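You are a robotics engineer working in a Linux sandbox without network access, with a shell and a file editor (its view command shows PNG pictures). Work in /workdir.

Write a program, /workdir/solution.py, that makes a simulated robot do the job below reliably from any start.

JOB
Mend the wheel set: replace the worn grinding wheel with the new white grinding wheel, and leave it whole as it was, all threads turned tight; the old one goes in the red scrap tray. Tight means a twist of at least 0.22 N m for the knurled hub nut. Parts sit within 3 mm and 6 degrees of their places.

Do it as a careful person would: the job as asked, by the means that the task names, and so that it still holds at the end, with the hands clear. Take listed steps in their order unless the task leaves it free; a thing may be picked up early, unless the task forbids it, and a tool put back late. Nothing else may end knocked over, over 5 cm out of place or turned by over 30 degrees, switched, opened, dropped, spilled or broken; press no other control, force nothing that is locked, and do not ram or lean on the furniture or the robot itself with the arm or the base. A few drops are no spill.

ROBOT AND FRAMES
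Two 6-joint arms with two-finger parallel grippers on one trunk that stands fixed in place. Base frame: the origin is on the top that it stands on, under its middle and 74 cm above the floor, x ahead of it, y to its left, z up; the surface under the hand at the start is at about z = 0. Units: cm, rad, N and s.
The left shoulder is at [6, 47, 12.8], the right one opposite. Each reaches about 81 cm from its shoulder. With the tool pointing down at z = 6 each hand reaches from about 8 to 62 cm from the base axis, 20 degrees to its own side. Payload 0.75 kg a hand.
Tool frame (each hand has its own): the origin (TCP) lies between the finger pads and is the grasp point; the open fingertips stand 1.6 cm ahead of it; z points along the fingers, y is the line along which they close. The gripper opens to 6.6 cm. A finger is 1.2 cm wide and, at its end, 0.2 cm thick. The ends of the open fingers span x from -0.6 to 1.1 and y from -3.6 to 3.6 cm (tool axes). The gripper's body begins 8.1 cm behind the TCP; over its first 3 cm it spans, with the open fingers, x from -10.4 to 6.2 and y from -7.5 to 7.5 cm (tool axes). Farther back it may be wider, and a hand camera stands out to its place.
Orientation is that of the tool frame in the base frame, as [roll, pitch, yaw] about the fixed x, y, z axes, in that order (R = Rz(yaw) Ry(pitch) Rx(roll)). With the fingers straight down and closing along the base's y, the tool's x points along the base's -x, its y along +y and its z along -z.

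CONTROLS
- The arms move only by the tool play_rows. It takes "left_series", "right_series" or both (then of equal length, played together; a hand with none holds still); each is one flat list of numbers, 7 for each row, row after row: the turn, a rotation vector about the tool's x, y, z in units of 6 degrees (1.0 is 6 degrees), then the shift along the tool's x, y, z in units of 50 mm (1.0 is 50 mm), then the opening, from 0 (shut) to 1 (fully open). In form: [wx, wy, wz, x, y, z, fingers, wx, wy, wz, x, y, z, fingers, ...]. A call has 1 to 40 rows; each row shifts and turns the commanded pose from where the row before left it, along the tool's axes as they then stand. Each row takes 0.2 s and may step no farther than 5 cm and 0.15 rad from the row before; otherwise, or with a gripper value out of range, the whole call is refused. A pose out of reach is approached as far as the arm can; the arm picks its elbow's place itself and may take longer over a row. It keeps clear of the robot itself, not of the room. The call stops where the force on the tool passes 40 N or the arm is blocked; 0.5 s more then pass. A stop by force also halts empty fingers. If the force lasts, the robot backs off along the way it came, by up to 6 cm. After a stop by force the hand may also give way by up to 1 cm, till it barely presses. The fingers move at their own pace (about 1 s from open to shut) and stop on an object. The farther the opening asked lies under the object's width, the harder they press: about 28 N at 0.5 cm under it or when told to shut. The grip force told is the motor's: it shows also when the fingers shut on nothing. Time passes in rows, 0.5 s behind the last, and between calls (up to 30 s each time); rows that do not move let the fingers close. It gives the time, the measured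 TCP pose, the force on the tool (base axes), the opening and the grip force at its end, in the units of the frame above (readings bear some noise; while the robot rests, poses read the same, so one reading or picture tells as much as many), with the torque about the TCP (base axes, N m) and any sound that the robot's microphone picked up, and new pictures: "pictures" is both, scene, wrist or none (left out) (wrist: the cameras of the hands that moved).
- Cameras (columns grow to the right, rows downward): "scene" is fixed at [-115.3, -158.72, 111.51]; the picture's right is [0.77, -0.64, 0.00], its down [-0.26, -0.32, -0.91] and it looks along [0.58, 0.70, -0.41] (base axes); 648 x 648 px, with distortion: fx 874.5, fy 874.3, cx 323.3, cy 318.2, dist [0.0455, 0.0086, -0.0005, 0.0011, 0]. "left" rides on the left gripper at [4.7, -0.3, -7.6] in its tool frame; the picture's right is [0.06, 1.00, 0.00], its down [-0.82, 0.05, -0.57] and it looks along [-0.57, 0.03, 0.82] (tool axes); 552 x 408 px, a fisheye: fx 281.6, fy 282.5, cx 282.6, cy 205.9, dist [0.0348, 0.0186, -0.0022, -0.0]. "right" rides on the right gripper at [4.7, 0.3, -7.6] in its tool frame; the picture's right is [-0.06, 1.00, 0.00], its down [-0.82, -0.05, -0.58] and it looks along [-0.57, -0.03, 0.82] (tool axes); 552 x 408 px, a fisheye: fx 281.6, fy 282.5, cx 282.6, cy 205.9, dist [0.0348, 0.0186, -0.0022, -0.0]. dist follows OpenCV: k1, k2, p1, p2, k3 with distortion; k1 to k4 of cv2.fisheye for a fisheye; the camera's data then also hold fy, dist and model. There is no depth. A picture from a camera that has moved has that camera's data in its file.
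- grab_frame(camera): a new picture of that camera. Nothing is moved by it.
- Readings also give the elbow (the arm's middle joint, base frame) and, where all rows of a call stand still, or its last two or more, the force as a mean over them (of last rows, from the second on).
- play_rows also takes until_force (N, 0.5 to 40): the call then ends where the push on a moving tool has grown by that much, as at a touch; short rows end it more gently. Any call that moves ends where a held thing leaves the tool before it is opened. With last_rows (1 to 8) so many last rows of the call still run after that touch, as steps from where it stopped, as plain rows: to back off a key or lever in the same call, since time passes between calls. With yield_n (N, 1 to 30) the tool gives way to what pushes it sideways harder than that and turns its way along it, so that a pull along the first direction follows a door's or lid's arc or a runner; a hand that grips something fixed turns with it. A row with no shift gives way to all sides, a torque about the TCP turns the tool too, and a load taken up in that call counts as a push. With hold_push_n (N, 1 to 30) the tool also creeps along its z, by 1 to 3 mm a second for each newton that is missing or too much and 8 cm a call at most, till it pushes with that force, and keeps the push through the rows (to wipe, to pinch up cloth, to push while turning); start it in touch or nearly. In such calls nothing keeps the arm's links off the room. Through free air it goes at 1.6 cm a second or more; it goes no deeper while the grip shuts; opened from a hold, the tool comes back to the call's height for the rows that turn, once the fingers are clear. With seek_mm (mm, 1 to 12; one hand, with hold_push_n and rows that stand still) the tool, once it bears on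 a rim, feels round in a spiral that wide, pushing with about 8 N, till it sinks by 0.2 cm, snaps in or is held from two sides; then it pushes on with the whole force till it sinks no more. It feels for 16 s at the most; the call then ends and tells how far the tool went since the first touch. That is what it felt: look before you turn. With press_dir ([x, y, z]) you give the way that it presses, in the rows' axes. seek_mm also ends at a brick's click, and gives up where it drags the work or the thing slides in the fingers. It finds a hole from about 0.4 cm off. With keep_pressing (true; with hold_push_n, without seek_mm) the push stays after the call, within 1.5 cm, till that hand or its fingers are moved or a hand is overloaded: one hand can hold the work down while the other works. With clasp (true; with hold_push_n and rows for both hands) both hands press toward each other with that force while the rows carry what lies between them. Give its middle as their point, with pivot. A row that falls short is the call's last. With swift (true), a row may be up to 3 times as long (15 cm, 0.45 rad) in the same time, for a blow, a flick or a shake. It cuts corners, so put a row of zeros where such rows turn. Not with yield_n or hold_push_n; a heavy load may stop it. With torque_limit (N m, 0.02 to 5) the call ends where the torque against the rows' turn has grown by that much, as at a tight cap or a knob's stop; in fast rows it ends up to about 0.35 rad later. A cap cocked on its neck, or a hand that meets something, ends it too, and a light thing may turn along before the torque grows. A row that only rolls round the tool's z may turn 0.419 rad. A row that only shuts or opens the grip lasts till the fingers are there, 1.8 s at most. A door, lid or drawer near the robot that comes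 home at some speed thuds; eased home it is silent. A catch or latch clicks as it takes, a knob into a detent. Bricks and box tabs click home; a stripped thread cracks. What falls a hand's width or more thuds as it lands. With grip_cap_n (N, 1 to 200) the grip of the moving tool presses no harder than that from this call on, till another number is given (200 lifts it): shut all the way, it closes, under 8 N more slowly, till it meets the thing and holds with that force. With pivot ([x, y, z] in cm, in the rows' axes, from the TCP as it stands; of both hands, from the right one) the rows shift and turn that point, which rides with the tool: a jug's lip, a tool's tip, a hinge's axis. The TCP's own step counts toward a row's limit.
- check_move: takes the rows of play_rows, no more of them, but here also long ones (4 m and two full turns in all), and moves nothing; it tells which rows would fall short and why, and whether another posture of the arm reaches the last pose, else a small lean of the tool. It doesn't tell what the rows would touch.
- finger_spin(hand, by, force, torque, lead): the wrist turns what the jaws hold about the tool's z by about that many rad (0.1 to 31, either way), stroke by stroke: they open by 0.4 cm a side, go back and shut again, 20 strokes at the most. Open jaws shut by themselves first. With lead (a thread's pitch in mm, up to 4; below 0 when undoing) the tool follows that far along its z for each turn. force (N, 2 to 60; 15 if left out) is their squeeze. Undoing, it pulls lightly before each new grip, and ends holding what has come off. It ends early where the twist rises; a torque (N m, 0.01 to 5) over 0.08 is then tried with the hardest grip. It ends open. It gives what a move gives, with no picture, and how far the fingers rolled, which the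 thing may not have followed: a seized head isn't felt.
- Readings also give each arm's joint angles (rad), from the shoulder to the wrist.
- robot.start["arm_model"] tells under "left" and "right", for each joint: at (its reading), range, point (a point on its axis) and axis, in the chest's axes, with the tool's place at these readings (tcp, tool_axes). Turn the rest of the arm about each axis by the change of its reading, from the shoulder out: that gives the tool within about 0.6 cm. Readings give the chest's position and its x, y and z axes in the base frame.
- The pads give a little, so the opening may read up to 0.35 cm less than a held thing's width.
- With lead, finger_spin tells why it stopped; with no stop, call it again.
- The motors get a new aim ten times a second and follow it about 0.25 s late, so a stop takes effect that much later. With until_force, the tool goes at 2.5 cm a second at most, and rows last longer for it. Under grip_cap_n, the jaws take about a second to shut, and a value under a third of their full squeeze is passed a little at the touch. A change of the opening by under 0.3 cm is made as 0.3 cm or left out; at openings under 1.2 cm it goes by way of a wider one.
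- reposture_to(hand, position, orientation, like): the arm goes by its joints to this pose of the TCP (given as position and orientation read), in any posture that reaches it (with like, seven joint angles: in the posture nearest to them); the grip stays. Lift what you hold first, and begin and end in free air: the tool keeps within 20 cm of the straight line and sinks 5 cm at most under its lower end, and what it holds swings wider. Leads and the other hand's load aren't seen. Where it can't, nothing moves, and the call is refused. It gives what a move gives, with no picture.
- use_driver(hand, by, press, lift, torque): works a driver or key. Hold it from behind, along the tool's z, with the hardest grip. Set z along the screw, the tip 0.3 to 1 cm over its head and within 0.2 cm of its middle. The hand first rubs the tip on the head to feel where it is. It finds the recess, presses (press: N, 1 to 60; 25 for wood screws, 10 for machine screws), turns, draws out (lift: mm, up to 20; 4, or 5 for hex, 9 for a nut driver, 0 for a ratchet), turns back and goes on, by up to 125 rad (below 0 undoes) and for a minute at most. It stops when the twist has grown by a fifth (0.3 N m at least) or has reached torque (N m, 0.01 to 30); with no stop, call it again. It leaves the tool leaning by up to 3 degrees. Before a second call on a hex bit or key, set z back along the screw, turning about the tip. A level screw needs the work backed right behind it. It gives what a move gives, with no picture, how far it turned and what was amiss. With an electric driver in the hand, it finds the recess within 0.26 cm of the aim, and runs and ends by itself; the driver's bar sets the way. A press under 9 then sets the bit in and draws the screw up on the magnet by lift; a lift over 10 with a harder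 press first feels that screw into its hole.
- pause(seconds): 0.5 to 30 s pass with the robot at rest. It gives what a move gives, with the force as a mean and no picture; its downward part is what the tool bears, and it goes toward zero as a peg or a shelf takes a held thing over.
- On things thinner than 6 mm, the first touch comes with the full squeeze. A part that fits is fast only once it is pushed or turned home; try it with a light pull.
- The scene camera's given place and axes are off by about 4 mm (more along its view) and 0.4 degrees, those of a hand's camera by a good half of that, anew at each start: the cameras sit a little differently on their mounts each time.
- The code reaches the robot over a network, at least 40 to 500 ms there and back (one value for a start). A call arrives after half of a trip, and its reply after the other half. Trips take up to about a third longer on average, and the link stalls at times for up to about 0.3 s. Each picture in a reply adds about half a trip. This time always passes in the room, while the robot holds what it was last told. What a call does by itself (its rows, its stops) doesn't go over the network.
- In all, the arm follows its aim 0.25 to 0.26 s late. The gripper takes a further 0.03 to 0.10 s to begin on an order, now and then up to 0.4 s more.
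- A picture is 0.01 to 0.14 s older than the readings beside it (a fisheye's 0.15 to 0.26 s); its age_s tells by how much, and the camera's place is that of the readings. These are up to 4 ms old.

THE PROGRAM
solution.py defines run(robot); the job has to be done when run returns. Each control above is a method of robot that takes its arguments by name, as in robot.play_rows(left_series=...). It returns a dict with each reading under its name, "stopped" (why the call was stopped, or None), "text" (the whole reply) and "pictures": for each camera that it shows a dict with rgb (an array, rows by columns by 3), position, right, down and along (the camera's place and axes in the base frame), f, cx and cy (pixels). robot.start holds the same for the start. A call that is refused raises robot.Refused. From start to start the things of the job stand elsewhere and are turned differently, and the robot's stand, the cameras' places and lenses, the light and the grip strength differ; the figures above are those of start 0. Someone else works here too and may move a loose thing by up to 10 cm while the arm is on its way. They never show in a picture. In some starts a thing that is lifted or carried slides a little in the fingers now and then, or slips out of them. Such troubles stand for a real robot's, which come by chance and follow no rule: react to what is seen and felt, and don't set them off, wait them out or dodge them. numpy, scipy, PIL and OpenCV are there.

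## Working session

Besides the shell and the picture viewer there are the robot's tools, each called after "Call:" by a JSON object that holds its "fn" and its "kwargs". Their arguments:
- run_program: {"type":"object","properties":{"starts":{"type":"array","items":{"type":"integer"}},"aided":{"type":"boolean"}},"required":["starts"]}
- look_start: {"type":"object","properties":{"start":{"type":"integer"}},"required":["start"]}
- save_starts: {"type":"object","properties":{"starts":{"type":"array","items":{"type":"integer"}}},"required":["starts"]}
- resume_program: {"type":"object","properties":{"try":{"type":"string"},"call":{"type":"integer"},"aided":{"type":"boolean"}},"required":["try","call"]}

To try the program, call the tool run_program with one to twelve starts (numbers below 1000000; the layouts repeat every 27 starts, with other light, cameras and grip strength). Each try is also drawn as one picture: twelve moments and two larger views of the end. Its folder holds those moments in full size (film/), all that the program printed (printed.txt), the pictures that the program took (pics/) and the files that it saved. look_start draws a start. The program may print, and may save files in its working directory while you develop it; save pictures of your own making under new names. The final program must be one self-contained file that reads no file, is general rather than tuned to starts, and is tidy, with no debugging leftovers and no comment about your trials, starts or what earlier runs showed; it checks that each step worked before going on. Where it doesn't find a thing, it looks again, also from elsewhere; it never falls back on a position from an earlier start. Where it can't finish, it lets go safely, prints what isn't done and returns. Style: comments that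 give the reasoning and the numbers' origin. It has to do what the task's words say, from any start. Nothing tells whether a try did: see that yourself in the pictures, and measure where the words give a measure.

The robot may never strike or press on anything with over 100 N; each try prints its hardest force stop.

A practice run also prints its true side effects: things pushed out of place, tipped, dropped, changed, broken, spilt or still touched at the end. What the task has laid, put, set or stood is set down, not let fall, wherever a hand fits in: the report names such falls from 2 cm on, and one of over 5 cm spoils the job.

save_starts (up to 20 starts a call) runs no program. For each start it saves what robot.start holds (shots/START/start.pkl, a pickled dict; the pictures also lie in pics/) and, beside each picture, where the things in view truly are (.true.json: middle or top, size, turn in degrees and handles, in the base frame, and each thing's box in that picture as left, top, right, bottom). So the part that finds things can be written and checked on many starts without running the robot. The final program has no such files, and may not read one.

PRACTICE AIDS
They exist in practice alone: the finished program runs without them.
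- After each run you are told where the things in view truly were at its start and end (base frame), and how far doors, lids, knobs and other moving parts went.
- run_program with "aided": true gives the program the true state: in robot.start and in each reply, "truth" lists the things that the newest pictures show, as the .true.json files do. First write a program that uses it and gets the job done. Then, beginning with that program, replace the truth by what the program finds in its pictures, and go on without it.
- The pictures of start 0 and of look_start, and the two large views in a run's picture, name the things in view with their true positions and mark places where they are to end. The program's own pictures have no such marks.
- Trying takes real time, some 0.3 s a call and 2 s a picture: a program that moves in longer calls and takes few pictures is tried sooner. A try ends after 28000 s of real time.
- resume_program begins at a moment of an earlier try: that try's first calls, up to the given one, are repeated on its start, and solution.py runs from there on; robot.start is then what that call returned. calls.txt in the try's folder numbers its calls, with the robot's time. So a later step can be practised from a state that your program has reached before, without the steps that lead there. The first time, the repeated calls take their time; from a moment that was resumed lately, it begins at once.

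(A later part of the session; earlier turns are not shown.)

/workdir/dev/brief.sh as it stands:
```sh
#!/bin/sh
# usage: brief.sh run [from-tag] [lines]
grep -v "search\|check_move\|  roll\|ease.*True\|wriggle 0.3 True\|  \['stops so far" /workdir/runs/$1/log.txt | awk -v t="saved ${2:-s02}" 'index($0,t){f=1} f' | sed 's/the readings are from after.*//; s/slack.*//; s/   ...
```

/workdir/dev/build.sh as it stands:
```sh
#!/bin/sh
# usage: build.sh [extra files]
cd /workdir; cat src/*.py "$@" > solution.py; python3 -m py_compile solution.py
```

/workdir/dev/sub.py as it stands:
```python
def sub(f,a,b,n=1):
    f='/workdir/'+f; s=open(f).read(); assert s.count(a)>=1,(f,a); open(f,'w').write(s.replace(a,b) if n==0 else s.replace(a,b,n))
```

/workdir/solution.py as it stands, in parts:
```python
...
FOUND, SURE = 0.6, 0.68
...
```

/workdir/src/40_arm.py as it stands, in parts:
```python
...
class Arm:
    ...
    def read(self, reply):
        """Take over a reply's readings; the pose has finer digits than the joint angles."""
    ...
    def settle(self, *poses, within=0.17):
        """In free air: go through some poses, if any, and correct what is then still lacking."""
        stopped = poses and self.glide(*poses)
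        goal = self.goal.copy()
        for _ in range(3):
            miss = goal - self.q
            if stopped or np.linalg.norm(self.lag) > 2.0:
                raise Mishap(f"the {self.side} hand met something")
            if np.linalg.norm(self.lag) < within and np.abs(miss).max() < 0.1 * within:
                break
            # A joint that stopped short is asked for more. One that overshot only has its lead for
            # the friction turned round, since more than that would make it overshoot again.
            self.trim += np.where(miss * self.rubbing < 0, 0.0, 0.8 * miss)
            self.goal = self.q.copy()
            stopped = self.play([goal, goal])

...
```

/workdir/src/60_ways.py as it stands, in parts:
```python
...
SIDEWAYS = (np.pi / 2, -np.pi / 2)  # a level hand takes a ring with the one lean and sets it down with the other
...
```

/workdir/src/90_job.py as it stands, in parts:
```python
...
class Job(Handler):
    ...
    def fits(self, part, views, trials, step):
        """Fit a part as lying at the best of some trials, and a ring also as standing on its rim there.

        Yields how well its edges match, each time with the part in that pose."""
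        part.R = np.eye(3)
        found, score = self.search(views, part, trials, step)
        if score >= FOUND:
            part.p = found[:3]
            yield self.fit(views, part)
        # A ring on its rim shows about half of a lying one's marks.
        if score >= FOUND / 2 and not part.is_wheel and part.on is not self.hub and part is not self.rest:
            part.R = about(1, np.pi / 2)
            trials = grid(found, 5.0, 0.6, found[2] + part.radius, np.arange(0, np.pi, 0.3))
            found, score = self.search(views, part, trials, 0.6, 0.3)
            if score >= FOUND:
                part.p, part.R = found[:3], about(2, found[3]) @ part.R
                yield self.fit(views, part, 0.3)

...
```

```bash
cd /workdir; sh dev/brief.sh 048_start184 s02 40; echo ------; sh dev/brief.sh 048_start185 s02 2000 | grep "DROP\|PRINT\|TRUTH\|PICK\|LOCATED\|TIP" | cut -c1-140 | head -100
```

```text
#54 83s saved s02
#54 83s PICK nut right bearing 345 roll 0 clear 2.1
#103 190s DROP nut hand before call
#104 190s TRUTH knurled hub nut [11.9 2.5 18.9] -> [13.9 -4.1 2. ] 151
#104 193s play_rows ['heard: thud']
#105 194s PRINT Trying again, since the nut is not in the fingers.
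#106 194s LOCATE nut [11.66 -3.84 18.24] err [-2.59 0.2 17.24] tilt 0.1/151 true [13.9, -4.1, 2.0]
#114 202s refind True tray [10.84 23.01 -0. ] err [-0.7 -0.16 -0. ] tilt 0.0/0 true [11.2, 23.1, 1.5]
#114 202s fits 0.06 2 None nut [ 4.2 -3.52 0. ] err [-10.05 0.51 -1. ] tilt 0.0/151 true [13.9, -4.1, 2.0]
#114 202s fits 0.12 2 None nut [ 4.31 -3.69 2.44] err [-10.89 0.66 0.44] tilt 90.0/151 true [13.9, -4.1, 2.0]
#114 202s fits 0.10 2 pink wheel nut [ 5.55 5.59 12. ] err [-8.7 9.63 11. ] tilt 0.0/151 true [13.9, -4.1, 2.0]
#114 202s fits 0.03 2 pink wheel nut [ 5.81 4.75 14.44] err [-9.09 9.54 12.44] tilt 90.0/151 true [13.9, -4.1, 2.0]
#114 202s fits 0.22 2 white wheel nut [26.53 -1.99 7.14] err [13.27 1.85 5.14] tilt 90.0/151 true [13.9, -4.1, 2.0]
#114 202s LOCATED nut [26.53 -1.99 7.14] err [13.27 1.85 5.14] tilt 90.0/151 true [13.9, -4.1, 2.0] white wheel
#114 202s TIP nut [26.53 -1.99 7.14] err [13.27 1.85 5.14] tilt 90.0/151 true [13.9, -4.1, 2.0]
#122 218s nudge
#124 220s nudge
#134 232s TIPPED nut [26.53 -1.99 7.14] err [13.27 1.85 5.14] tilt 90.0/151 true [13.9, -4.1, 2.0]
#135 232s LOCATE nut [26.53 -1.99 7.14] err [13.27 1.85 5.14] tilt 90.0/151 true [13.9, -4.1, 2.0]
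#142 239s refind True tray [10.61 22.59 -0. ] err [-0.93 -0.57 -0. ] tilt 0.0/0 true [11.2, 23.1, 1.5]
#142 239s fits 0.17 2 None nut [14.34 -4.15 -0. ] err [ 0.09 -0.11 -1. ] tilt 0.0/151 true [13.9, -4.1, 2.0]
#142 239s fits 0.18 2 None nut [14.64 -5.52 2.44] err [ 0.26 -0.49 0.44] tilt 90.0/151 true [13.9, -4.1, 2.0]
#142 239s LOCATED nut [14.64 -5.52 2.44] err [ 0.26 -0.49 0.44] tilt 90.0/151 true [13.9, -4.1, 2.0] None
#142 239s TIP nut [14.64 -5.52 2.44] err [ 0.26 -0.49 0.44] tilt 90.0/151 true [13.9, -4.1, 2.0]
#142 239s STOPPED the nut stands on its rim where no hand can get at it Traceback (most recent call last):
 File "solution.py", line 2190, in run
 try: stage()
 ~~~~~^^
 File "solution.py", line 2024, in work
 self.bring(self.rest if name == "rest" else self.room.named(name)[0], where)
 ~~~~~~~~~~^^^^^^^^^^^^^^^^^^^^^^^^^^^^^^^^^^^^^^^^^^^^^^^^^^^^^^^^^^^^^^^^^^
 File "solution.py", line 2204, in bring
 return b(s,p,w)
 File "solution.py", line 2126, in g
 r=f(s,*a,**k)
 File "solution.py", line 1999, in bring
 self.lay_flat(part)
 ~~~~~~~~~~~~~^^^^^^
 File "solution.py", line 2126, in g
 r=f(s,*a,**k)
------
#73 113s PICK nut left bearing 120 roll 0 clear 2.1
#117 217s DROP nut hand before call
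#118 217s TRUTH knurled hub nut [13. 2.5 19.3] -> [22.3 -0.5 1. ] 180
#119 222s PRINT Trying again, since the nut is not in the fingers.
#128 232s LOCATED nut [22.31 -0.36 -0. ] err [-0.02 -0.09 -0. ] tilt 0.0/180 true [22.3, -0.5, 1.0] None
#128 232s PICK nut left bearing 345 roll -26 clear 2.1
#139 247s TRUTH knurled hub nut [22.3 -0.5 1. ] -> [22.3 -0.4 2.1] 180
#140 248s TRUTH knurled hub nut [22.3 -0.4 2.1] -> [22.3 -0.4 4.3] 180
#147 256s TRUTH knurled hub nut [26.7 2.7 7.2] -> [27.2 2.6 2.3] 178
#149 259s TRUTH knurled hub nut [27.2 2.6 2.3] -> [27.2 2.5 1.1] 177
#150 261s PRINT Trying again, since the left arm cannot reach a pose.
#158 269s LOCATED nut [27.34 2.75 -0. ] err [ 0.01 0.02 -0. ] tilt 0.0/180 true [27.3, 2.5, 1.0] None
#158 269s PICK nut left bearing 210 roll 0 clear 1.3
#169 284s TRUTH knurled hub nut [27.2 2.5 1.1] -> [27.3 2.5 2. ] 180
#170 286s TRUTH knurled hub nut [27.3 2.5 2. ] -> [27.2 2.5 4.2] 180
#176 292s TRUTH knurled hub nut [28.9 2.5 7.3] -> [28.8 2.6 2.1] 180
#177 294s TRUTH knurled hub nut [28.8 2.6 2.1] -> [28.8 2.6 1. ] 180
#181 298s PICK collar right bearing 195 roll 0 clear 2.5
#196 318s TRUTH brass thrust collar [31.1 -5.6 7.1] -> [31. -5.5 1.9] 0
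#197 319s TRUTH brass thrust collar [31. -5.5 1.9] -> [31. -5.5 0.8] 0
#201 325s PICK flange right bearing 150 roll 0 clear 2.5
#218 344s TRUTH steel flange [ -1.1 -15.7 7. ] -> [ -1. -15.7 1.9] 1
#219 346s TRUTH steel flange [ -1. -15.7 1.9] -> [ -1. -15.6 0.8] 0
#223 352s PICK pink wheel left bearing 142 roll 0 clear 1.4
#244 388s TRUTH pink grinding wheel [28. 18.6 5.9] -> [27.9 18.6 4.8] 14
#245 390s TRUTH pink grinding wheel [27.9 18.6 4.8] -> [27.9 18.8 4.1] 0
#249 399s PICK spacer right bearing 225 roll 0 clear 2.5
#261 418s DROP spacer hand before call
#265 425s PRINT Trying again, since the spacer is not in the fingers.
#273 432s LOCATED spacer [13.03 2.69 8.2 ] err [-0. -0.04 -0.05] tilt 0.0/0 true [13.0, 2.5, 9.5] hub
#273 432s PICK spacer right bearing 255 roll 0 clear 2.5
#291 460s TRUTH green wheel spacer [ 31. -13.5 7.7] -> [ 31. -13.4 2.5] 0
#292 462s TRUTH green wheel spacer [ 31. -13.4 2.5] -> [ 31. -13.5 1.3] 0
#296 467s PICK worn wheel right bearing 315 roll 180 clear 1.6
#316 502s TRUTH worn grinding wheel [ 12.9 -20.9 5.9] -> [ 12.9 -21. 4.5] 29
#317 503s TRUTH worn grinding wheel [ 12.9 -21. 4.5] -> [ 13.4 -21.5 3.2] 17
#318 505s TRUTH worn grinding wheel [ 13.4 -21.5 3.2] -> [ 14.9 -22.7 2.5] 12
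#319 510s TRUTH worn grinding wheel [ 14.9 -22.7 2.5] -> [ 14.8 -22.7 1.1] 0
#321 513s PICK white wheel left bearing 142 roll 180 clear 2.5
#331 527s TRUTH white grinding wheel [10.7 18.3 4.1] -> [11. 18.1 4.6] 14
#353 571s PICK spacer right bearing 225 roll 0 clear 2.5
#364 585s TRUTH green wheel spacer [ 31. -13.5 1.3] -> [ 31. -13.5 2.3] 0
#365 586s TRUTH green wheel spacer [ 31. -13.5 2.3] -> [ 30.9 -13.5 4.6] 0
#370 594s DROP spacer hand before call
#374 600s PRINT Trying again, since the spacer is not in the fingers.
#382 608s LOCATED spacer [13.02 2.67 8.2 ] err [-0.01 -0.06 -0.05] tilt 0.0/0 true [13.0, 2.5, 9.5] hub
#382 608s PICK pink wheel left bearing 68 roll 0 clear 2.5
#392 622s TRUTH pink grinding wheel [27.9 18.8 4.1] -> [27.7 18.5 4.6] 12
#413 663s PICK flange right bearing 315 roll 0 clear 2.0
#425 677s TRUTH steel flange [ -1. -15.6 0.8] -> [ -1. -15.8 1.8] 0
#426 678s TRUTH steel flange [ -1. -15.8 1.8] -> [ -1. -15.8 4.1] 1
#428 682s DROP flange hand before call
#429 682s TRUTH steel flange [ -1. -15.7 7.1] -> [ 10.4 -17.4 2.5] 180
#430 688s PRINT Trying again, since the flange is not in the fingers.
#438 695s LOCATED flange [ 10.39 -17.33 1.7 ] err [-0.04 -0.16 -0. ] tilt 0.0/180 true [10.4, -17.4, 2.5] worn wheel
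#438 695s PICK flange right bearing 315 roll 0 clear 2.5
#449 714s TRUTH steel flange [ 10.4 -17.4 2.5] -> [ 10.3 -17.5 3.5] 180
#468 745s PICK collar right bearing 240 roll 0 clear 2.0
#479 756s TRUTH brass thrust collar [31. -5.5 0.8] -> [31. -5.6 1.8] 1
#480 757s TRUTH brass thrust collar [31. -5.6 1.8] -> [31. -5.6 4.1] 0
#496 783s PICK nut right bearing 225 roll 0 clear 2.0
#507 794s TRUTH knurled hub nut [28.8 2.6 1. ] -> [28.8 2.5 1.8] 180
#508 795s TRUTH knurled hub nut [28.8 2.5 1.8] -> [28.9 2.5 4.1] 180
#594 937s PRINT The nut went down by 8.2 turns and took a twist of 0.00 N m.
#596 939s PRINT Trying again, since the nut did not run down its thread and tighten.
#604 947s LOCATED nut [13.03 2.57 15.15] err [ 0. -0.06 0.05] tilt 0.0/180 true [13.0, 2.4, 16.1] hub
#604 947s PICK nut right bearing 270 roll 90 clear 0.9
#641 1011s PICK nut left bearing 30 roll 0 clear 2.1
#709 1111s PRINT The nut went down by 4.2 turns and took a twist of 0.83 N m.
```

```bash
cd /workdir; for d in runs/048_start*; do echo "== $d"; awk '/saved s/{st=$4} /DROP/{print st,$1,$4,$8,$9,$10,$11; f=1} f&&/LOCATED/{print "     ->",$0; f=0}' $d/log.txt | sed 's/err.*tilt/tilt/; s/  */ /g' | paste - - | cut -c1-170; done; grep -h "heard" runs/048_start185/log.txt | cut -c1-100
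```

```text
== runs/048_start174
s03 #121 collar [-0. 0.04 16.51] 	 -> #133 227s LOCATED collar [17.27 7.67 13.6 ] tilt 0.0/0 true [18.0, 7.5, 14.4] hub
s04 #165 flange [ 0.09 -0.03 20.09]	 -> #176 284s LOCATED flange [28.58 35.02 -0. ] tilt 0.0/0 true [29.5, 34.8, 0.8] None
s12 #436 collar [22.02 -3.42 5.14] 	 -> #448 706s LOCATED collar [39.3 4.21 -0. ] tilt 0.0/0 true [40.0, 4.0, 0.8] None
s13 #488 nut [13.89 -5.92 2.74] 	 -> #500 775s LOCATED nut [31.11 1.73 -0. ] tilt 0.0/0 true [31.7, 1.6, 1.0] None
== runs/048_start175
s02 #102 nut [16.06 0.23 8.16] 	s04 #145 flange [ 0. -0.02 19.92]
 -> #156 262s LOCATED flange [13.21 2.29 12. ] tilt 0.0/0 true [13.0, 2.5, 12.8] hub	s09 #296 spacer [ 16.02 -16.01 5.92]
 -> #308 508s LOCATED spacer [ 29.39 -14.05 0. ] tilt 0.0/0 true [29.3, -13.7, 1.3] None	
== runs/048_start176
s02 #101 nut [ 0.03 0.02 19.9	 -> #112 200s LOCATED nut [29.61 2.76 -0. ] tilt 0.0/0 true [29.6, 2.7, 1.0] None
s06 #235 spacer [-0.02 -0.02 10.79] 	 -> #247 382s LOCATED spacer [17.98 7.49 8.2 ] tilt 0.0/0 true [18.0, 7.4, 9.5] hub
s09 #346 spacer [ -7.97 -16.08 8.85]	 -> #358 559s LOCATED spacer [ 9.96 -8.63 0. ] tilt 0.0/0 true [9.9, -8.6, 1.3] None
== runs/048_start177
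s01 #159 nut [ 0.01 -0.02 19.97]	 -> #169 292s LOCATED nut [22.78 4.8 -0. ] tilt 0.0/0 true [22.3, 4.9, 1.0] None
s02 #202 collar [ 0. -0.01 20.08]	 -> #212 348s LOCATED collar [34.69 0.11 -0. ] tilt 0.0/0 true [34.2, 0.1, 0.8] None
s03 #247 flange [ 0.02 -0.02 19.97]	 -> #257 410s LOCATED flange [ 22.79 -10.17 -0. ] tilt 0.0/0 true [22.3, -10.1, 0.8] None
s05 #318 spacer [ 0.03 0.04 14.09]	 -> #330 521s LOCATED spacer [13.48 2.55 8.2 ] tilt 0.0/0 true [13.0, 2.5, 9.5] hub
s10 #485 flange [ 13.79 -14.25 4.96]	 -> #497 804s LOCATED flange [ 27.26 -12.09 0. ] tilt 0.0/0 true [26.7, -12.0, 0.8] None
s11 #537 collar [17.89 -0.09 2.75] 	 -> #549 877s LOCATED collar [30.99 2.61 -0. ] tilt 0.0/0 true [30.5, 2.7, 0.8] None
s13 #657 rest [14.9 12.52 3.45] 	 -> #669 1049s LOCATED rest [28.54 15.01 -0. ] tilt 0.0/0 true [28.1, 14.9, 2.3] None
== runs/048_start178
s02 #103 nut [14.01 -5.87 8.17] 	s06 #195 spacer [ 0.03 -0.07 20.77]
 -> #206 380s LOCATED spacer [17.81 7.33 8.2 ] tilt 0.0/0 true [18.0, 7.5, 9.5] hub	s09 #313 spacer [-0.09 0.07 20.36] 
 -> #325 591s LOCATED spacer [17.87 7.32 8.2 ] tilt 0.0/0 true [18.0, 7.5, 9.5] hub	s12 #402 collar [ 6.05 -13.92 8.46]
 -> #413 741s LOCATED collar [23.68 -6.53 0. ] tilt 0.0/0 true [23.7, -6.4, 0.8] None	
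== runs/048_start179
s04 #140 flange [ 0.01 -0.06 17.1	 -> #152 254s LOCATED flange [11.89 2.42 12. ] tilt 0.0/0 true [12.0, 2.5, 12.8] hub
s06 #215 spacer [-0.01 0. 20.82] 	 -> #226 368s LOCATED spacer [ 5.56 20.48 0. ] tilt 0.0/180 true [5.7, 20.4, 1.3] None
s11 #382 flange [-15.95 10.07 8.14] 	 -> #392 633s LOCATED flange [-2.88 13.08 -0. ] tilt 0.0/0 true [-2.7, 13.1, 0.8] None
s12 #443 collar [-0.08 -0.01 19.51] 	 -> #456 720s LOCATED collar [11.91 2.49 13.6 ] tilt 0.0/0 true [12.0, 2.5, 14.4] hub
== runs/048_start180
s02 #106 nut [-0.01 0.01 20.06] 	 -> #117 250s LOCATED nut [13.61 2.49 15.75] tilt 0.0/0 true [13.0, 2.5, 16.8] hub
s06 #218 spacer [-0.02 -0.08 20.84] 	 -> #249 504s LOCATED spacer [ -9.61 -24.47 0. ] tilt 0.0/0 true [-10.1, -24.4, 1.3] None
s12 #455 collar [ 9.95 -12.08 5.16]	 -> #467 931s LOCATED collar [23.67 -9.57 0. ] tilt 0.0/0 true [23.0, -9.5, 0.8] None
== runs/048_start181
s04 #149 flange [-0.02 -0.03 16.95] 	 -> #161 328s LOCATED flange [12.19 2.51 12. ] tilt 0.0/0 true [12.0, 2.5, 12.8] hub
s09 #305 spacer [-22.18 28.03 5.26] 	 -> #319 652s LOCATED spacer [-9.97 30.54 1.6 ] tilt 0.0/0 true [-10.3, 30.4, 2.9] flange
s12 #430 collar [-16.02 -27.95 8.22] 	 -> #440 893s LOCATED collar [ 6.45 -8.13 -0. ] tilt 0.0/0 true [6.2, -8.1, 0.8] None
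s13 #506 nut [ 0.04 0.06 19.86]	 -> #518 1030s LOCATED nut [12.25 2.55 15.75] tilt 0.0/0 true [12.0, 2.5, 16.8] hub
== runs/048_start182
s03 #128 collar [-0.01 -0.03 20.07] 	 -> #138 267s LOCATED collar [31.59 9.14 -0. ] tilt 0.0/0 true [31.5, 8.8, 0.8] None
s06 #217 spacer [ 0.02 0.04 14.01]	 -> #229 408s LOCATED spacer [18.14 7.64 8.2 ] tilt 0.0/0 true [18.0, 7.5, 9.5] hub
s11 #387 flange [ 9.93 28.07 5.22]	 -> #399 715s LOCATED flange [28.15 35.72 -0. ] tilt 0.0/0 true [28.3, 35.4, 0.8] None
s12 #462 collar [15.96 4.06 2.71] 	 -> #474 823s LOCATED collar [34.08 11.75 -0. ] tilt 0.0/0 true [34.0, 11.4, 0.8] None
== runs/048_start183
s03 #124 collar [ 0.05 0.05 20.41]	 -> #139 296s LOCATED collar [ 5.25 13.34 -0. ] tilt 0.0/0 true [5.3, 13.4, 0.8] None
s04 #173 flange [ 0.06 0.06 14.76]	 -> #185 372s LOCATED flange [11.97 2.39 12. ] tilt 0.0/0 true [12.0, 2.4, 12.8] hub
s06 #272 spacer [-0.02 0.01 18.09] 	 -> #285 549s LOCATED spacer [11.99 2.43 8.2 ] tilt 0.0/0 true [12.0, 2.5, 9.5] hub
s09 #386 spacer [-16.15 18.08 5.84] 	 -> #399 766s LOCATED spacer [-4.12 23.86 -0. ] tilt 0.0/0 true [-4.0, 23.9, 1.3] None
s12 #509 collar [-13.98 8.13 8.22] 	 -> #520 993s LOCATED collar [ 2.35 11.52 -0. ] tilt 0.0/0 true [2.4, 11.6, 0.8] None
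s13 #564 nut [13.94 6.14 8.2 ]	 -> #575 1088s LOCATED nut [13.14 12.04 5.44] tilt 90.0/90 true [23.8, 3.5, 2.5] tray
== runs/048_start184
s02 #103 nut [-0.04 0.01 19.91] 	 -> #114 202s LOCATED nut [26.53 -1.99 7.14] tilt 90.0/151 true [13.9, -4.1, 2.0] white wheel
== runs/048_start185
s02 #117 nut [ 0.04 -0.05 20.38]	 -> #128 232s LOCATED nut [22.31 -0.36 -0. ] tilt 0.0/180 true [22.3, -0.5, 1.0] None
s06 #261 spacer [ 0.02 -0.02 14.16]	 -> #273 432s LOCATED spacer [13.03 2.69 8.2 ] tilt 0.0/0 true [13.0, 2.5, 9.5] hub
s09 #370 spacer [-0.07 -0.09 21.16] 	 -> #382 608s LOCATED spacer [13.02 2.67 8.2 ] tilt 0.0/0 true [13.0, 2.5, 9.5] hub
s11 #428 flange [-13.98 -18.21 8.14] 	 -> #438 695s LOCATED flange [ 10.39 -17.33 1.7 ] tilt 0.0/180 true [10.4, -17.4, 2.5] worn wheel
#118 221s    play_rows  ['heard: thud']
#429 686s    play_rows  ['heard: thud']
```

```bash
cd /workdir; cp solution.py /tmp/sol_stress.py; printf 'def run(robot):\n    robot.pause(seconds=1)\n' > solution.py
```

```text
(no output)
```

Call:
{"fn": "resume_program", "kwargs": {"try": "048_start185", "call": 440}}

```text
start 185: the program ran to its end; ended at 708 s after 1 calls; force stops 0; side effects: wh spacer was dropped, not set down; wh nut was dropped, not set down; wh flange was dropped, not set down; picture: runs/049_start185/film.png
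truly, at the start (base frame, cm): white grinding wheel middle [10.7, 18.3, 4.1], turned -55.0 degrees; pink grinding wheel middle [13.0, 2.5, 11.4], turned -90.0 degrees; steel flange middle [13.0, 2.5, 12.8], turned -90.0 degrees; brass thrust collar middle [13.0, 2.5, 14.4], turned -90.0 degrees; knurled hub nut middle [13.0, 2.5, 16.2], turned -90.0 degrees; worn grinding wheel middle [13.0, 2.5, 7.6], turned -90.0 degrees; scrap top [14.2, -22.1, 0.4], turned -116.0 degrees; wheel rest middle [28.0, 18.5, 2.3], turned -90.0 degrees; leaflet middle [48.4, -6.5, 13.3], turned -83.0 degrees; wheel rest middle [10.7, 18.3, 2.3], turned -80.0 degrees; red scrap tray middle [14.2, -22.1, 1.5], turned -116.0 degrees; wheel rest middle [14.0, 33.5, 2.3], turned -90.0 degrees
truly, at the end (base frame, cm): white grinding wheel middle [13.0, 2.5, 7.6], turned -66.0 degrees; green wheel spacer middle [13.0, 2.5, 9.5], turned -134.0 degrees; pink grinding wheel middle [13.0, 2.5, 11.4], turned -127.0 degrees; steel flange middle [8.9, -20.9, 2.5], turned -49.0 degrees; brass thrust collar middle [31.0, -5.5, 0.8], turned -134.0 degrees; knurled hub nut middle [28.8, 2.6, 1.0], turned -93.0 degrees; worn grinding wheel middle [13.7, -22.1, 1.1], turned -83.0 degrees; scrap top [14.2, -22.1, 0.4], turned -116.0 degrees; red scrap tray middle [14.2, -22.1, 1.5], turned -116.0 degrees; wheel rest middle [14.0, 33.5, 2.3], turned -90.0 degrees; wheel rest middle [10.7, 18.3, 2.3], turned -80.0 degrees; leaflet middle [48.4, -6.5, 13.3], turned -83.0 degrees; work gloves middle [53.3, 45.3, 1.3], turned -78.0 degrees; wheel rest middle [28.0, 18.5, 2.3], turned -90.0 degrees
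```

```bash
cd /workdir; for r in 048_start179 046_start169 046_start173; do echo == $r; sh dev/brief.sh $r s02 3000 | grep -B9 -A3 "met something" | cut -c1-150; done; echo; sh dev/brief.sh 048_start180 s06 40
```

```text
== 048_start179
#425 682s refind True flange [11.89 2.45 12. ] err [ 0.03 -0.04 -0. ] tilt 0.0/0 true [12.0, 2.5, 12.8]
#425 682s saved s12
#425 682s PICK collar right bearing 225 roll 0 clear 2.0
#430 689s refind True collar [ 11.69 -13.54 -0. ] err [ 0.13 -0.03 -0.05] tilt 0.0/0 true [11.7, -13.5, 0.8]
#436 694s TRUTH brass thrust collar [ 11.7 -13.5 0.8] -> [ 11.8 -13.5 1.9] 0
#437 696s TRUTH brass thrust collar [ 11.8 -13.5 1.9] -> [ 11.8 -13.6 4.2] 0
#442 704s grip [-0.11 0.02 1.88] [ -0. 0. -57.3] collar [11.99 2.56 18.23] err [ 0.14 -0.03 -0.02] tilt 0.1/0 true [12.0, 2.6, 19.0] 
#442 704s LOWER collar [11.86 2.49 13.6 ] bearing 165 clear 2.5
#443 705s DROP collar hand before call
#444 707s PRINT Trying again, since the right hand met something.
#447 710s PRINT Trying again, since the collar is not in the fingers.
#448 710s LOCATE collar [12.05 2.41 20.34] err [ 0.18 -0.1 6.69] tilt 2.4/0 true [12.0, 2.5, 14.4]
#456 720s refind True tray [22.32 22.54 -0. ] err [ 0.06 0.15 -0. ] tilt 0.0/0 true [22.4, 22.4, 1.5]
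== 046_start169
#455 800s refind True collar [18.12 7.51 13.6 ] err [-0.02 -0.01 -0.05] tilt 0.0/0 true [18.0, 7.5, 14.4]
#455 800s saved s13
#455 800s PICK nut left bearing 120 roll 0 clear 2.0
#460 806s refind True nut [32.11 1.68 0. ] err [ 0.08 -0.05 0. ] tilt 0.0/0 true [31.9, 1.7, 1.0]
#469 817s TRUTH knurled hub nut [31.9 1.7 1. ] -> [32. 1.9 1.6] 1
#470 818s TRUTH knurled hub nut [32. 1.9 1.6] -> [32. 1.7 3.9] 1
#475 827s grip [-0.13 0.08 1.89] [ -0. 0. -57.3] nut [18.27 7.35 17.81] err [0.04 0.02 0.01] tilt 0.6/1 true [18.1, 7.3, 18.8] 
#475 827s LOWER nut [18.14 7.53 15.75] bearing 90 clear 2.1
#476 829s DROP nut hand before call
#477 831s PRINT Trying again, since the left hand met something.
#480 835s PRINT Trying again, since the nut is not in the fingers.
#481 835s LOCATE nut [18.24 7.36 19.83] err [ 0.1 -0.13 4.03] tilt 2.1/0 true [18.0, 7.5, 16.8]
#489 845s fits 0.11 2 None nut [ 4.98 -0.25 2.44] err [-13.97 -7.2 -14.36] tilt 90.0/0 true [18.0, 7.5, 16.8]
== 046_start173
#401 756s refind True flange [17.8 7.73 12. ] err [-0.08 0.05 -0. ] tilt 0.0/0 true [18.0, 7.5, 12.8]
#401 756s saved s12
#401 756s PICK collar left bearing 90 roll 0 clear 2.0
#406 763s refind True collar [27.76 -4.18 -0. ] err [ 0.08 0.04 -0.05] tilt 0.0/0 true [27.8, -4.4, 0.8]
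#413 771s TRUTH brass thrust collar [27.8 -4.4 0.8] -> [27.8 -4.3 1.8] 0
#414 773s TRUTH brass thrust collar [27.8 -4.3 1.8] -> [27.8 -4.3 4. ] 0
#419 782s grip [-0.03 0. 1.9 ] [ 0. 0. -57.3] collar [17.98 7.68 18.16] err [-0. -0.1 -0.09] tilt 0.2/0 true [18.1, 7.6, 19.0] 
#419 782s LOWER collar [17.88 7.68 13.6 ] bearing 60 clear 2.5
#421 785s DROP collar hand before call
#422 788s PRINT Trying again, since the left hand met something.
#425 791s PRINT Trying again, since the collar is not in the fingers.
#426 791s LOCATE collar [17.83 7.5 19.6 ] err [-0.16 -0.26 5.35] tilt 1.9/12 true [18.1, 7.6, 15.0]
#434 802s fits 0.14 2 hub collar [18.03 7.66 13.6 ] err [ 0.05 -0.12 -0.65] tilt 0.0/12 true [18.1, 7.6, 15.0]

#205 406s saved s06
#205 406s PICK spacer right bearing 225 roll 0 clear 2.5
#218 430s DROP spacer hand before call
#219 430s TRUTH green wheel spacer [12.9 2.4 19.6] -> [-10.1 -24.4 1.3] 0
#219 434s play_rows ['heard: thud']
#220 436s PRINT Trying again, since the spacer is not in the fingers.
#221 436s LOCATE spacer [ 4.61 -7.77 14.91] err [14.06 16.61 14.86] tilt 0.2/0 true [-10.1, -24.4, 1.3]
#228 447s refind True tray [ 22.61 -24. -0. ] err [-0.03 -0.11 -0. ] tilt 0.0/0 true [22.0, -23.9, 1.5]
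#229 451s REFUSED reposture_to it found no way there; nothing moved
#229 451s REFUSED reposture_to it found no way there; nothing moved
#234 461s refind True tray [ 22.61 -24.04 -0. ] err [-0.04 -0.15 -0. ] tilt 0.0/0 true [22.0, -23.9, 1.5]
#241 479s refind True tray [ 22.59 -24.03 -0. ] err [-0.06 -0.14 -0. ] tilt 0.0/0 true [22.0, -23.9, 1.5]
#249 504s refind True tray [ 22.6 -24.05 -0. ] err [-0.04 -0.16 -0. ] tilt 0.0/0 true [22.0, -23.9, 1.5]
#249 504s fits 0.51 5 None spacer [ -9.61 -24.47 0. ] err [-0.16 -0.08 -0.05] tilt 0.0/0 true [-10.1, -24.4, 1.3]
#249 504s fits 0.07 5 None spacer [ -9.33 -24.47 2.9 ] err [1.13 0.67 1.6 ] tilt 90.0/0 true [-10.1, -24.4, 1.3]
#249 504s LOCATED spacer [ -9.61 -24.47 0. ] err [-0.16 -0.08 -0.05] tilt 0.0/0 true [-10.1, -24.4, 1.3] None
#249 504s PICK spacer right bearing 60 roll 0 clear 2.5
#254 522s refind True spacer [ -9.55 -24.38 0. ] err [-0.09 0.01 -0.05] tilt 0.0/0 true [-10.1, -24.4, 1.3]
#260 530s TRUTH green wheel spacer [-10.1 -24.4 1.3] -> [-10. -24.6 2.3] 1
#261 532s TRUTH green wheel spacer [-10. -24.6 2.3] -> [-10.1 -24.6 4.6] 1
#266 541s grip [-0.15 -0. 2.48] [ -0. -0. -57.3] spacer [ -0.5 -13.84 6.56] err [-0.14 0.05 0.01] tilt 0.3/1 true [-1.0, -13.9, 7.8] 
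#266 541s LOWER spacer [ -0.36 -13.49 0. ] bearing 60 clear 2.5
#267 541s TRUTH green wheel spacer [ -1. -14. 7.7] -> [ -0.9 -13.6 2.5] 0
#268 544s TRUTH green wheel spacer [ -0.9 -13.6 2.5] -> [ -0.9 -13.6 1.3] 0
#272 550s refind True spacer [ -0.29 -13.56 0. ] err [-0.03 0.03 -0.05] tilt 0.0/0 true [-0.9, -13.6, 1.3]
#272 550s saved s07
#272 550s PICK worn wheel right bearing 248 roll 0 clear 2.0
#293 592s grip [0.26 0.61 5.8 ] [ -0.28 -57.3 0.03] worn wheel [ 22.77 -24.12 13.59] err [-0.08 -0.17 0.16] tilt 27.8/28 true [22.5, -24.0, 14.0] 
#293 592s refind True tray [ 22.69 -24.01 -0. ] err [ 0.04 -0.12 -0. ] tilt 0.0/0 true [22.0, -23.9, 1.5]
#293 592s LOWER worn wheel [ 22.69 -24.01 0.4 ] bearing 172 clear 2.5
#295 596s TRUTH worn grinding wheel [ 23.7 -23.9 5.8] -> [ 23.7 -24. 4.5] 28
#296 597s TRUTH worn grinding wheel [ 23.7 -24. 4.5] -> [ 23. -24. 3.1] 16
#297 600s TRUTH worn grinding wheel [ 23. -24. 3.1] -> [ 21. -23.9 2.5] 11
#298 605s TRUTH worn grinding wheel [ 21. -23.9 2.5] -> [ 21.1 -23.9 1.1] 0
#300 609s refind True worn wheel [ 21.78 -23.8 0.4 ] err [ 0.04 0.09 -0.05] tilt 0.0/0 true [21.1, -23.9, 1.1]
#300 609s saved s08
#300 609s PICK white wheel left bearing 158 roll 0 clear 2.5
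#308 625s refind True white wheel [ 7.32 17.12 3.4 ] err [-0.02 0.01 -0.05] tilt 0.0/0 true [6.7, 17.1, 4.1]
#313 633s TRUTH white grinding wheel [ 6.7 17.1 4.1] -> [ 7. 17. 4.6] 13
#323 654s grip [-0.13 0.56 6.44] [ -0.01 -57.29 0.47] white wheel [14.1 2.13 18.49] err [-0.05 -0.08 0.14] tilt 0.3/0 true [13.5, 2.2, 19.0] 
```

```bash
cd /workdir; python3 - <<'E'
exec(open('dev/sub.py').read())
sub('src/40_arm.py','hand met something")','hand did not get to its pose")')
sub('src/90_job.py','''        # A ring on its rim shows about half of a lying one's marks.
        if score >= FOUND / 2 and not part.is_wheel and part.on is not self.hub and part is not self.rest:''','''        # A ring on its rim shows about half of a lying one's marks. It would roll off anything high.
        if score >= FOUND / 2 and found[2] < 2.0 and not part.is_wheel and part is not self.rest:''')
E
sh dev/build.sh; awk 'length>120' solution.py; wc -l solution.py; python3 -m pyflakes solution.py 2>&1 | head; grep -n -i "truth\|pickle\|open(\|debug\|start [0-9]\|trial run\|earlier run\|log(" solution.py; diff old/src_046/60_ways.py src/60_ways.py; sed -n 84,215p src/10_geometry.py
```

```text
2061 solution.py
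python3.13: No module named pyflakes
503:        brighter = np.log((seen.mean(2) + 20) / (expected.mean() + 20))
8a9
> SIDEWAYS = (np.pi / 2, -np.pi / 2)  # a level hand takes a ring with the one lean and sets it down with the other
93c94
<             shift = (1 - 0.35 * abs(self.hold)) * UP - hold @ UP
---
>             shift = (1 - 0.28 * abs(np.sin(2 * self.hold))) * UP - hold @ UP
95a97,98
>         if self.taking and self.hold in SIDEWAYS:
>             hold, shift = hold.T, UP - hold.T @ UP
141c144
<                 if threaded(part, on):  # the hand turns all the way round there
---
>                 if threaded(part, on) and hold not in SIDEWAYS:  # the hand turns all the way round there
184c187
<     def plan(self, part, on, place):
---
>     def plan(self, part, on, place, holds=None):
188,189c191,192
<             own = self.ways(arm, part, part.on, part.p, True)
<             takes, puts = takes + own, puts + (self.ways(arm, part, on, place, False) if own else [])
---
>             own = self.ways(arm, part, part.on, part.p, True, holds)
>             takes, puts = takes + own, puts + (self.ways(arm, part, on, place, False, holds) if own else [])
UPPER_ARM, FOREARM, HAND = np.array([5.95, 0.0, 30.0]), 30.0, 19.98
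PINCH = 5.8  # from the TCP to the middle of a wheel held by its rim; the fingers then lap it by 3.3 cm

# What the readings of an arm get wrong, with the spread expected of each figure: the zeros of
# the six joints (the wrist's make up the stated 2 to 6 degrees), the base's place and lean,
# and the hand camera's place and turn on its mount (stated as about 2 mm and 0.2 degrees).
ERROR_SPREAD = np.r_[np.radians([0.8, 0.8, 0.8, 3, 3, 3]), [0.5] * 3, np.radians([0.6] * 2),
                     [0.25] * 3, np.radians([0.25] * 3)]


class Chain:
    """Kinematics of one arm. With `error` at zero it is the model that the readings follow."""

    def __init__(self, side, start):
        model = start["arm_model"][side]
        self.sign = np.sign(model["axis"][0][2])
        self.shoulder = np.add(model["point"][1], start["chest position"])
        self.limits = np.delete(model["range"], 2, axis=0).T
        self.error = np.zeros(len(ERROR_SPREAD))

    def base(self):
        return self.shoulder + self.error[6:9], from_rotvec(np.r_[self.error[9:11], 0.0])

    def links(self, q):
        """Orientations of the six links, then the places of shoulder, elbow, wrist and TCP."""
        q = np.asarray(q) + self.error[:6]
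        shoulder, R = self.base()
        turns = []
        for j, axis in enumerate((2, 1, 1, 2, 1, 2)):
            R = R @ about(axis, q[..., j] * (self.sign if axis == 2 else 1))
            turns.append(R)
        elbow = shoulder + turns[1] @ UPPER_ARM
        wrist = elbow + FOREARM * turns[2][..., 2]
        return turns, shoulder + 0 * elbow, elbow, wrist, wrist + HAND * R[..., 2]

    def pose(self, q):
        turns, _, _, _, tcp = self.links(q)
        return tcp, turns[5]

    def jacobian(self, q):
        """Motion of the TCP (cm) and turn of the tool (rad) per radian of each joint."""
        turns, shoulder, elbow, wrist, tcp = self.links(q)
        ax = np.stack([R[..., 1] if j in (1, 2, 4) else self.sign * R[..., 2]
                       for j, R in enumerate(turns)], -2)
        at = np.stack([shoulder, shoulder, elbow, wrist, wrist, wrist], -2)
        return np.cross(ax, tcp[..., None, :] - at), ax

    def torques(self, q, weight):
        """The torques (N m) on the joints from the arm's own weight, and from a wheel's in the fingers."""
        turns, (shift, turn) = self.links(q)[0], self.jacobian(q)
        # Mass times lever (kg m) of all that a joint carries; estimates that only have to fit the sag.
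        hand = 0.08 * turns[5][..., 2]
        fore = hand + 0.45 * turns[2][..., 2]
        upper = fore + turns[1] @ [0.15, 0, 0.75]
        own = (np.cross(np.stack([upper, upper, fore, hand, hand, hand], -2), -9.81 * UP) * turn).sum(-1)
        return own, -weight / 100 * (shift + np.cross(turn, PINCH * turns[5][..., None, :, 2]))[..., 2]

    def solve(self, p, R, bend):
        """Elbow-up joint angles for poses, the wrist bent to the side `bend` (+1 or -1).

        NaN where out of reach; the limits are left to `margin`."""
        shoulder, lean = self.base()
        R = lean.T @ R
        d = (p - shoulder) @ lean - HAND * R[..., 2]
        upper, span = np.linalg.norm(UPPER_ARM), np.linalg.norm(d, axis=-1)
        span = np.where((span < upper + FOREARM - 0.1) & (span > 5), span, np.nan)
        yaw = np.arctan2(d[..., 1], d[..., 0])
        line = np.arctan2(np.hypot(d[..., 0], d[..., 1]), d[..., 2])
        lift = (line - np.arccos((upper ** 2 + span ** 2 - FOREARM ** 2) / (2 * upper * span))
                - np.arctan2(UPPER_ARM[0], UPPER_ARM[2]))
        fore = line + np.arccos((FOREARM ** 2 + span ** 2 - upper ** 2) / (2 * FOREARM * span))
        M = np.swapaxes(about(2, yaw) @ about(1, np.nan_to_num(fore)), -1, -2) @ R
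        roll = np.arctan2(bend * M[..., 1, 2], bend * M[..., 0, 2])
        spin = np.arctan2(bend * M[..., 2, 1], -bend * M[..., 2, 0])
        pitch = bend * np.arccos(np.clip(M[..., 2, 2], -1, 1))
        q = np.stack([self.sign * yaw, lift, fore - lift, self.sign * roll, pitch, self.sign * spin], -1)
        return wrap(q - self.error[:6])

    def margin(self, q):
        """How far (rad) the joints are from their ends; below zero also where there is no solution."""
        return np.nan_to_num(np.minimum(q - self.limits[0], self.limits[1] - q), nan=-1.0).min(-1)


BODY_SPHERES = 21  # so many of the hand's spheres, the last ones, are not on the fingers


def hand_spheres(gap):
    """The hand as spheres (x, y, z, radius) in the tool frame, the fingers `gap` cm apart.

    The rail and the bracket on -x have the stated spans; the fingers' taper is as the
    other hand's camera sees it."""
    finger = [(0.25, 0.2, 1.2, 0.45), (0.2, 0.7, -0.4, 0.8), (0.9, 1.2, -2.5, 1.1), (-0.9, 1.2, -2.5, 1.1),
              (2.0, 1.6, -5.0, 1.3), (-2.0, 1.6, -5.0, 1.3), (1.2, 1.6, -7.0, 1.3), (-1.2, 1.6, -7.0, 1.3)]
    spheres = [(x, s * (gap / 2 + y), z, r) for s in (-1, 1) for x, y, z, r in finger]
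    spheres += [(x, y, z, 0.3) for x in (-2, 2) for y in (-7.2, -4.5, 4.5, 7.2) for z in (-8.4, -10.2)]
    spheres += [(4.5, 0, -9, 1.8), (0, 0, -12, 3), (0, 0, -16, 3.3), (-5, 0, -13, 2), (-8.3, 0, -13, 2.9)]
    return np.array(spheres)


def arm_spheres(chain, q, hand):
    """Centres (poses, spheres, 3) and radii of the spheres on the hand, upper arm and forearm."""
    turns, shoulder, elbow, wrist, tcp = chain.links(np.atleast_2d(q))
    on_hand = tcp[:, None] + hand[:, :3] @ np.swapaxes(turns[5], 1, 2)
    on_arm = [shoulder + length * turns[1][..., 2] for length in (6, 12, 18, 24, 30)]
    on_arm += [elbow + t * (wrist - elbow) for t in np.linspace(0, 1, 6)]
    radii = [3.5, 3, 3, 3, 3, 3.6, 3.1, 3.1, 3.1, 3.1, 3.8]
    return np.concatenate([on_hand, np.stack(on_arm, 1)], 1), np.r_[hand[:, 3], radii]


def box_distance(excess):
    """Signed distance to a box or cylinder from how far a point lies beyond each of its half sizes."""
    return np.linalg.norm(np.maximum(excess, 0), axis=-1) + np.minimum(excess.max(-1), 0)


def rod_distance(P, a, b, radius):
    v = np.subtract(b, a)
    t = np.clip((P - a) @ v / (v @ v), 0, 1)
    return np.linalg.norm(P - a - t[..., None] * v, axis=-1) - radius


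def sphere_gaps(P, radii, Q, other_radii):
    return (np.linalg.norm(P[:, :, None] - Q[:, None], axis=-1) - other_radii).min(2) - radii


def base_distance(P, shoulder):
    """Distance to an arm's base: a cone round its plate and motor, the shoulder and the box behind it."""
    X = P - shoulder * [1, 1, 0]
    radial = np.hypot(X[..., 0], X[..., 1])
    cone = radial - np.interp(X[..., 2], (1.5, 9.0), (10.5, 6.5))
    return np.min([box_distance(np.stack([0.88 * cone, X[..., 2] - 9.0], -1)),
                   box_distance(np.stack([radial - 5.5, X[..., 2] - 16.0], -1)),
                   box_distance(np.abs(X - [-14, 0, 0]) - [6.5, 5.5, 6.0])], 0)
```

```bash
cd /workdir; python3 - <<'E'
exec(open('dev/sub.py').read())
W='src/60_ways.py'
sub(W,'# a level hand takes a ring with the one lean and sets it down with the other','# leans of a level hand, for turning a ring over')
sub(W,'''        if self.taking and self.hold in SIDEWAYS:
''','''        if self.taking and self.hold in SIDEWAYS:  # taken with the opposite lean, it arrives turned over
''')
E
sh dev/build.sh; awk 'length>120' solution.py; cp solution.py old/clean_050.py
```

```text
(no output)
```

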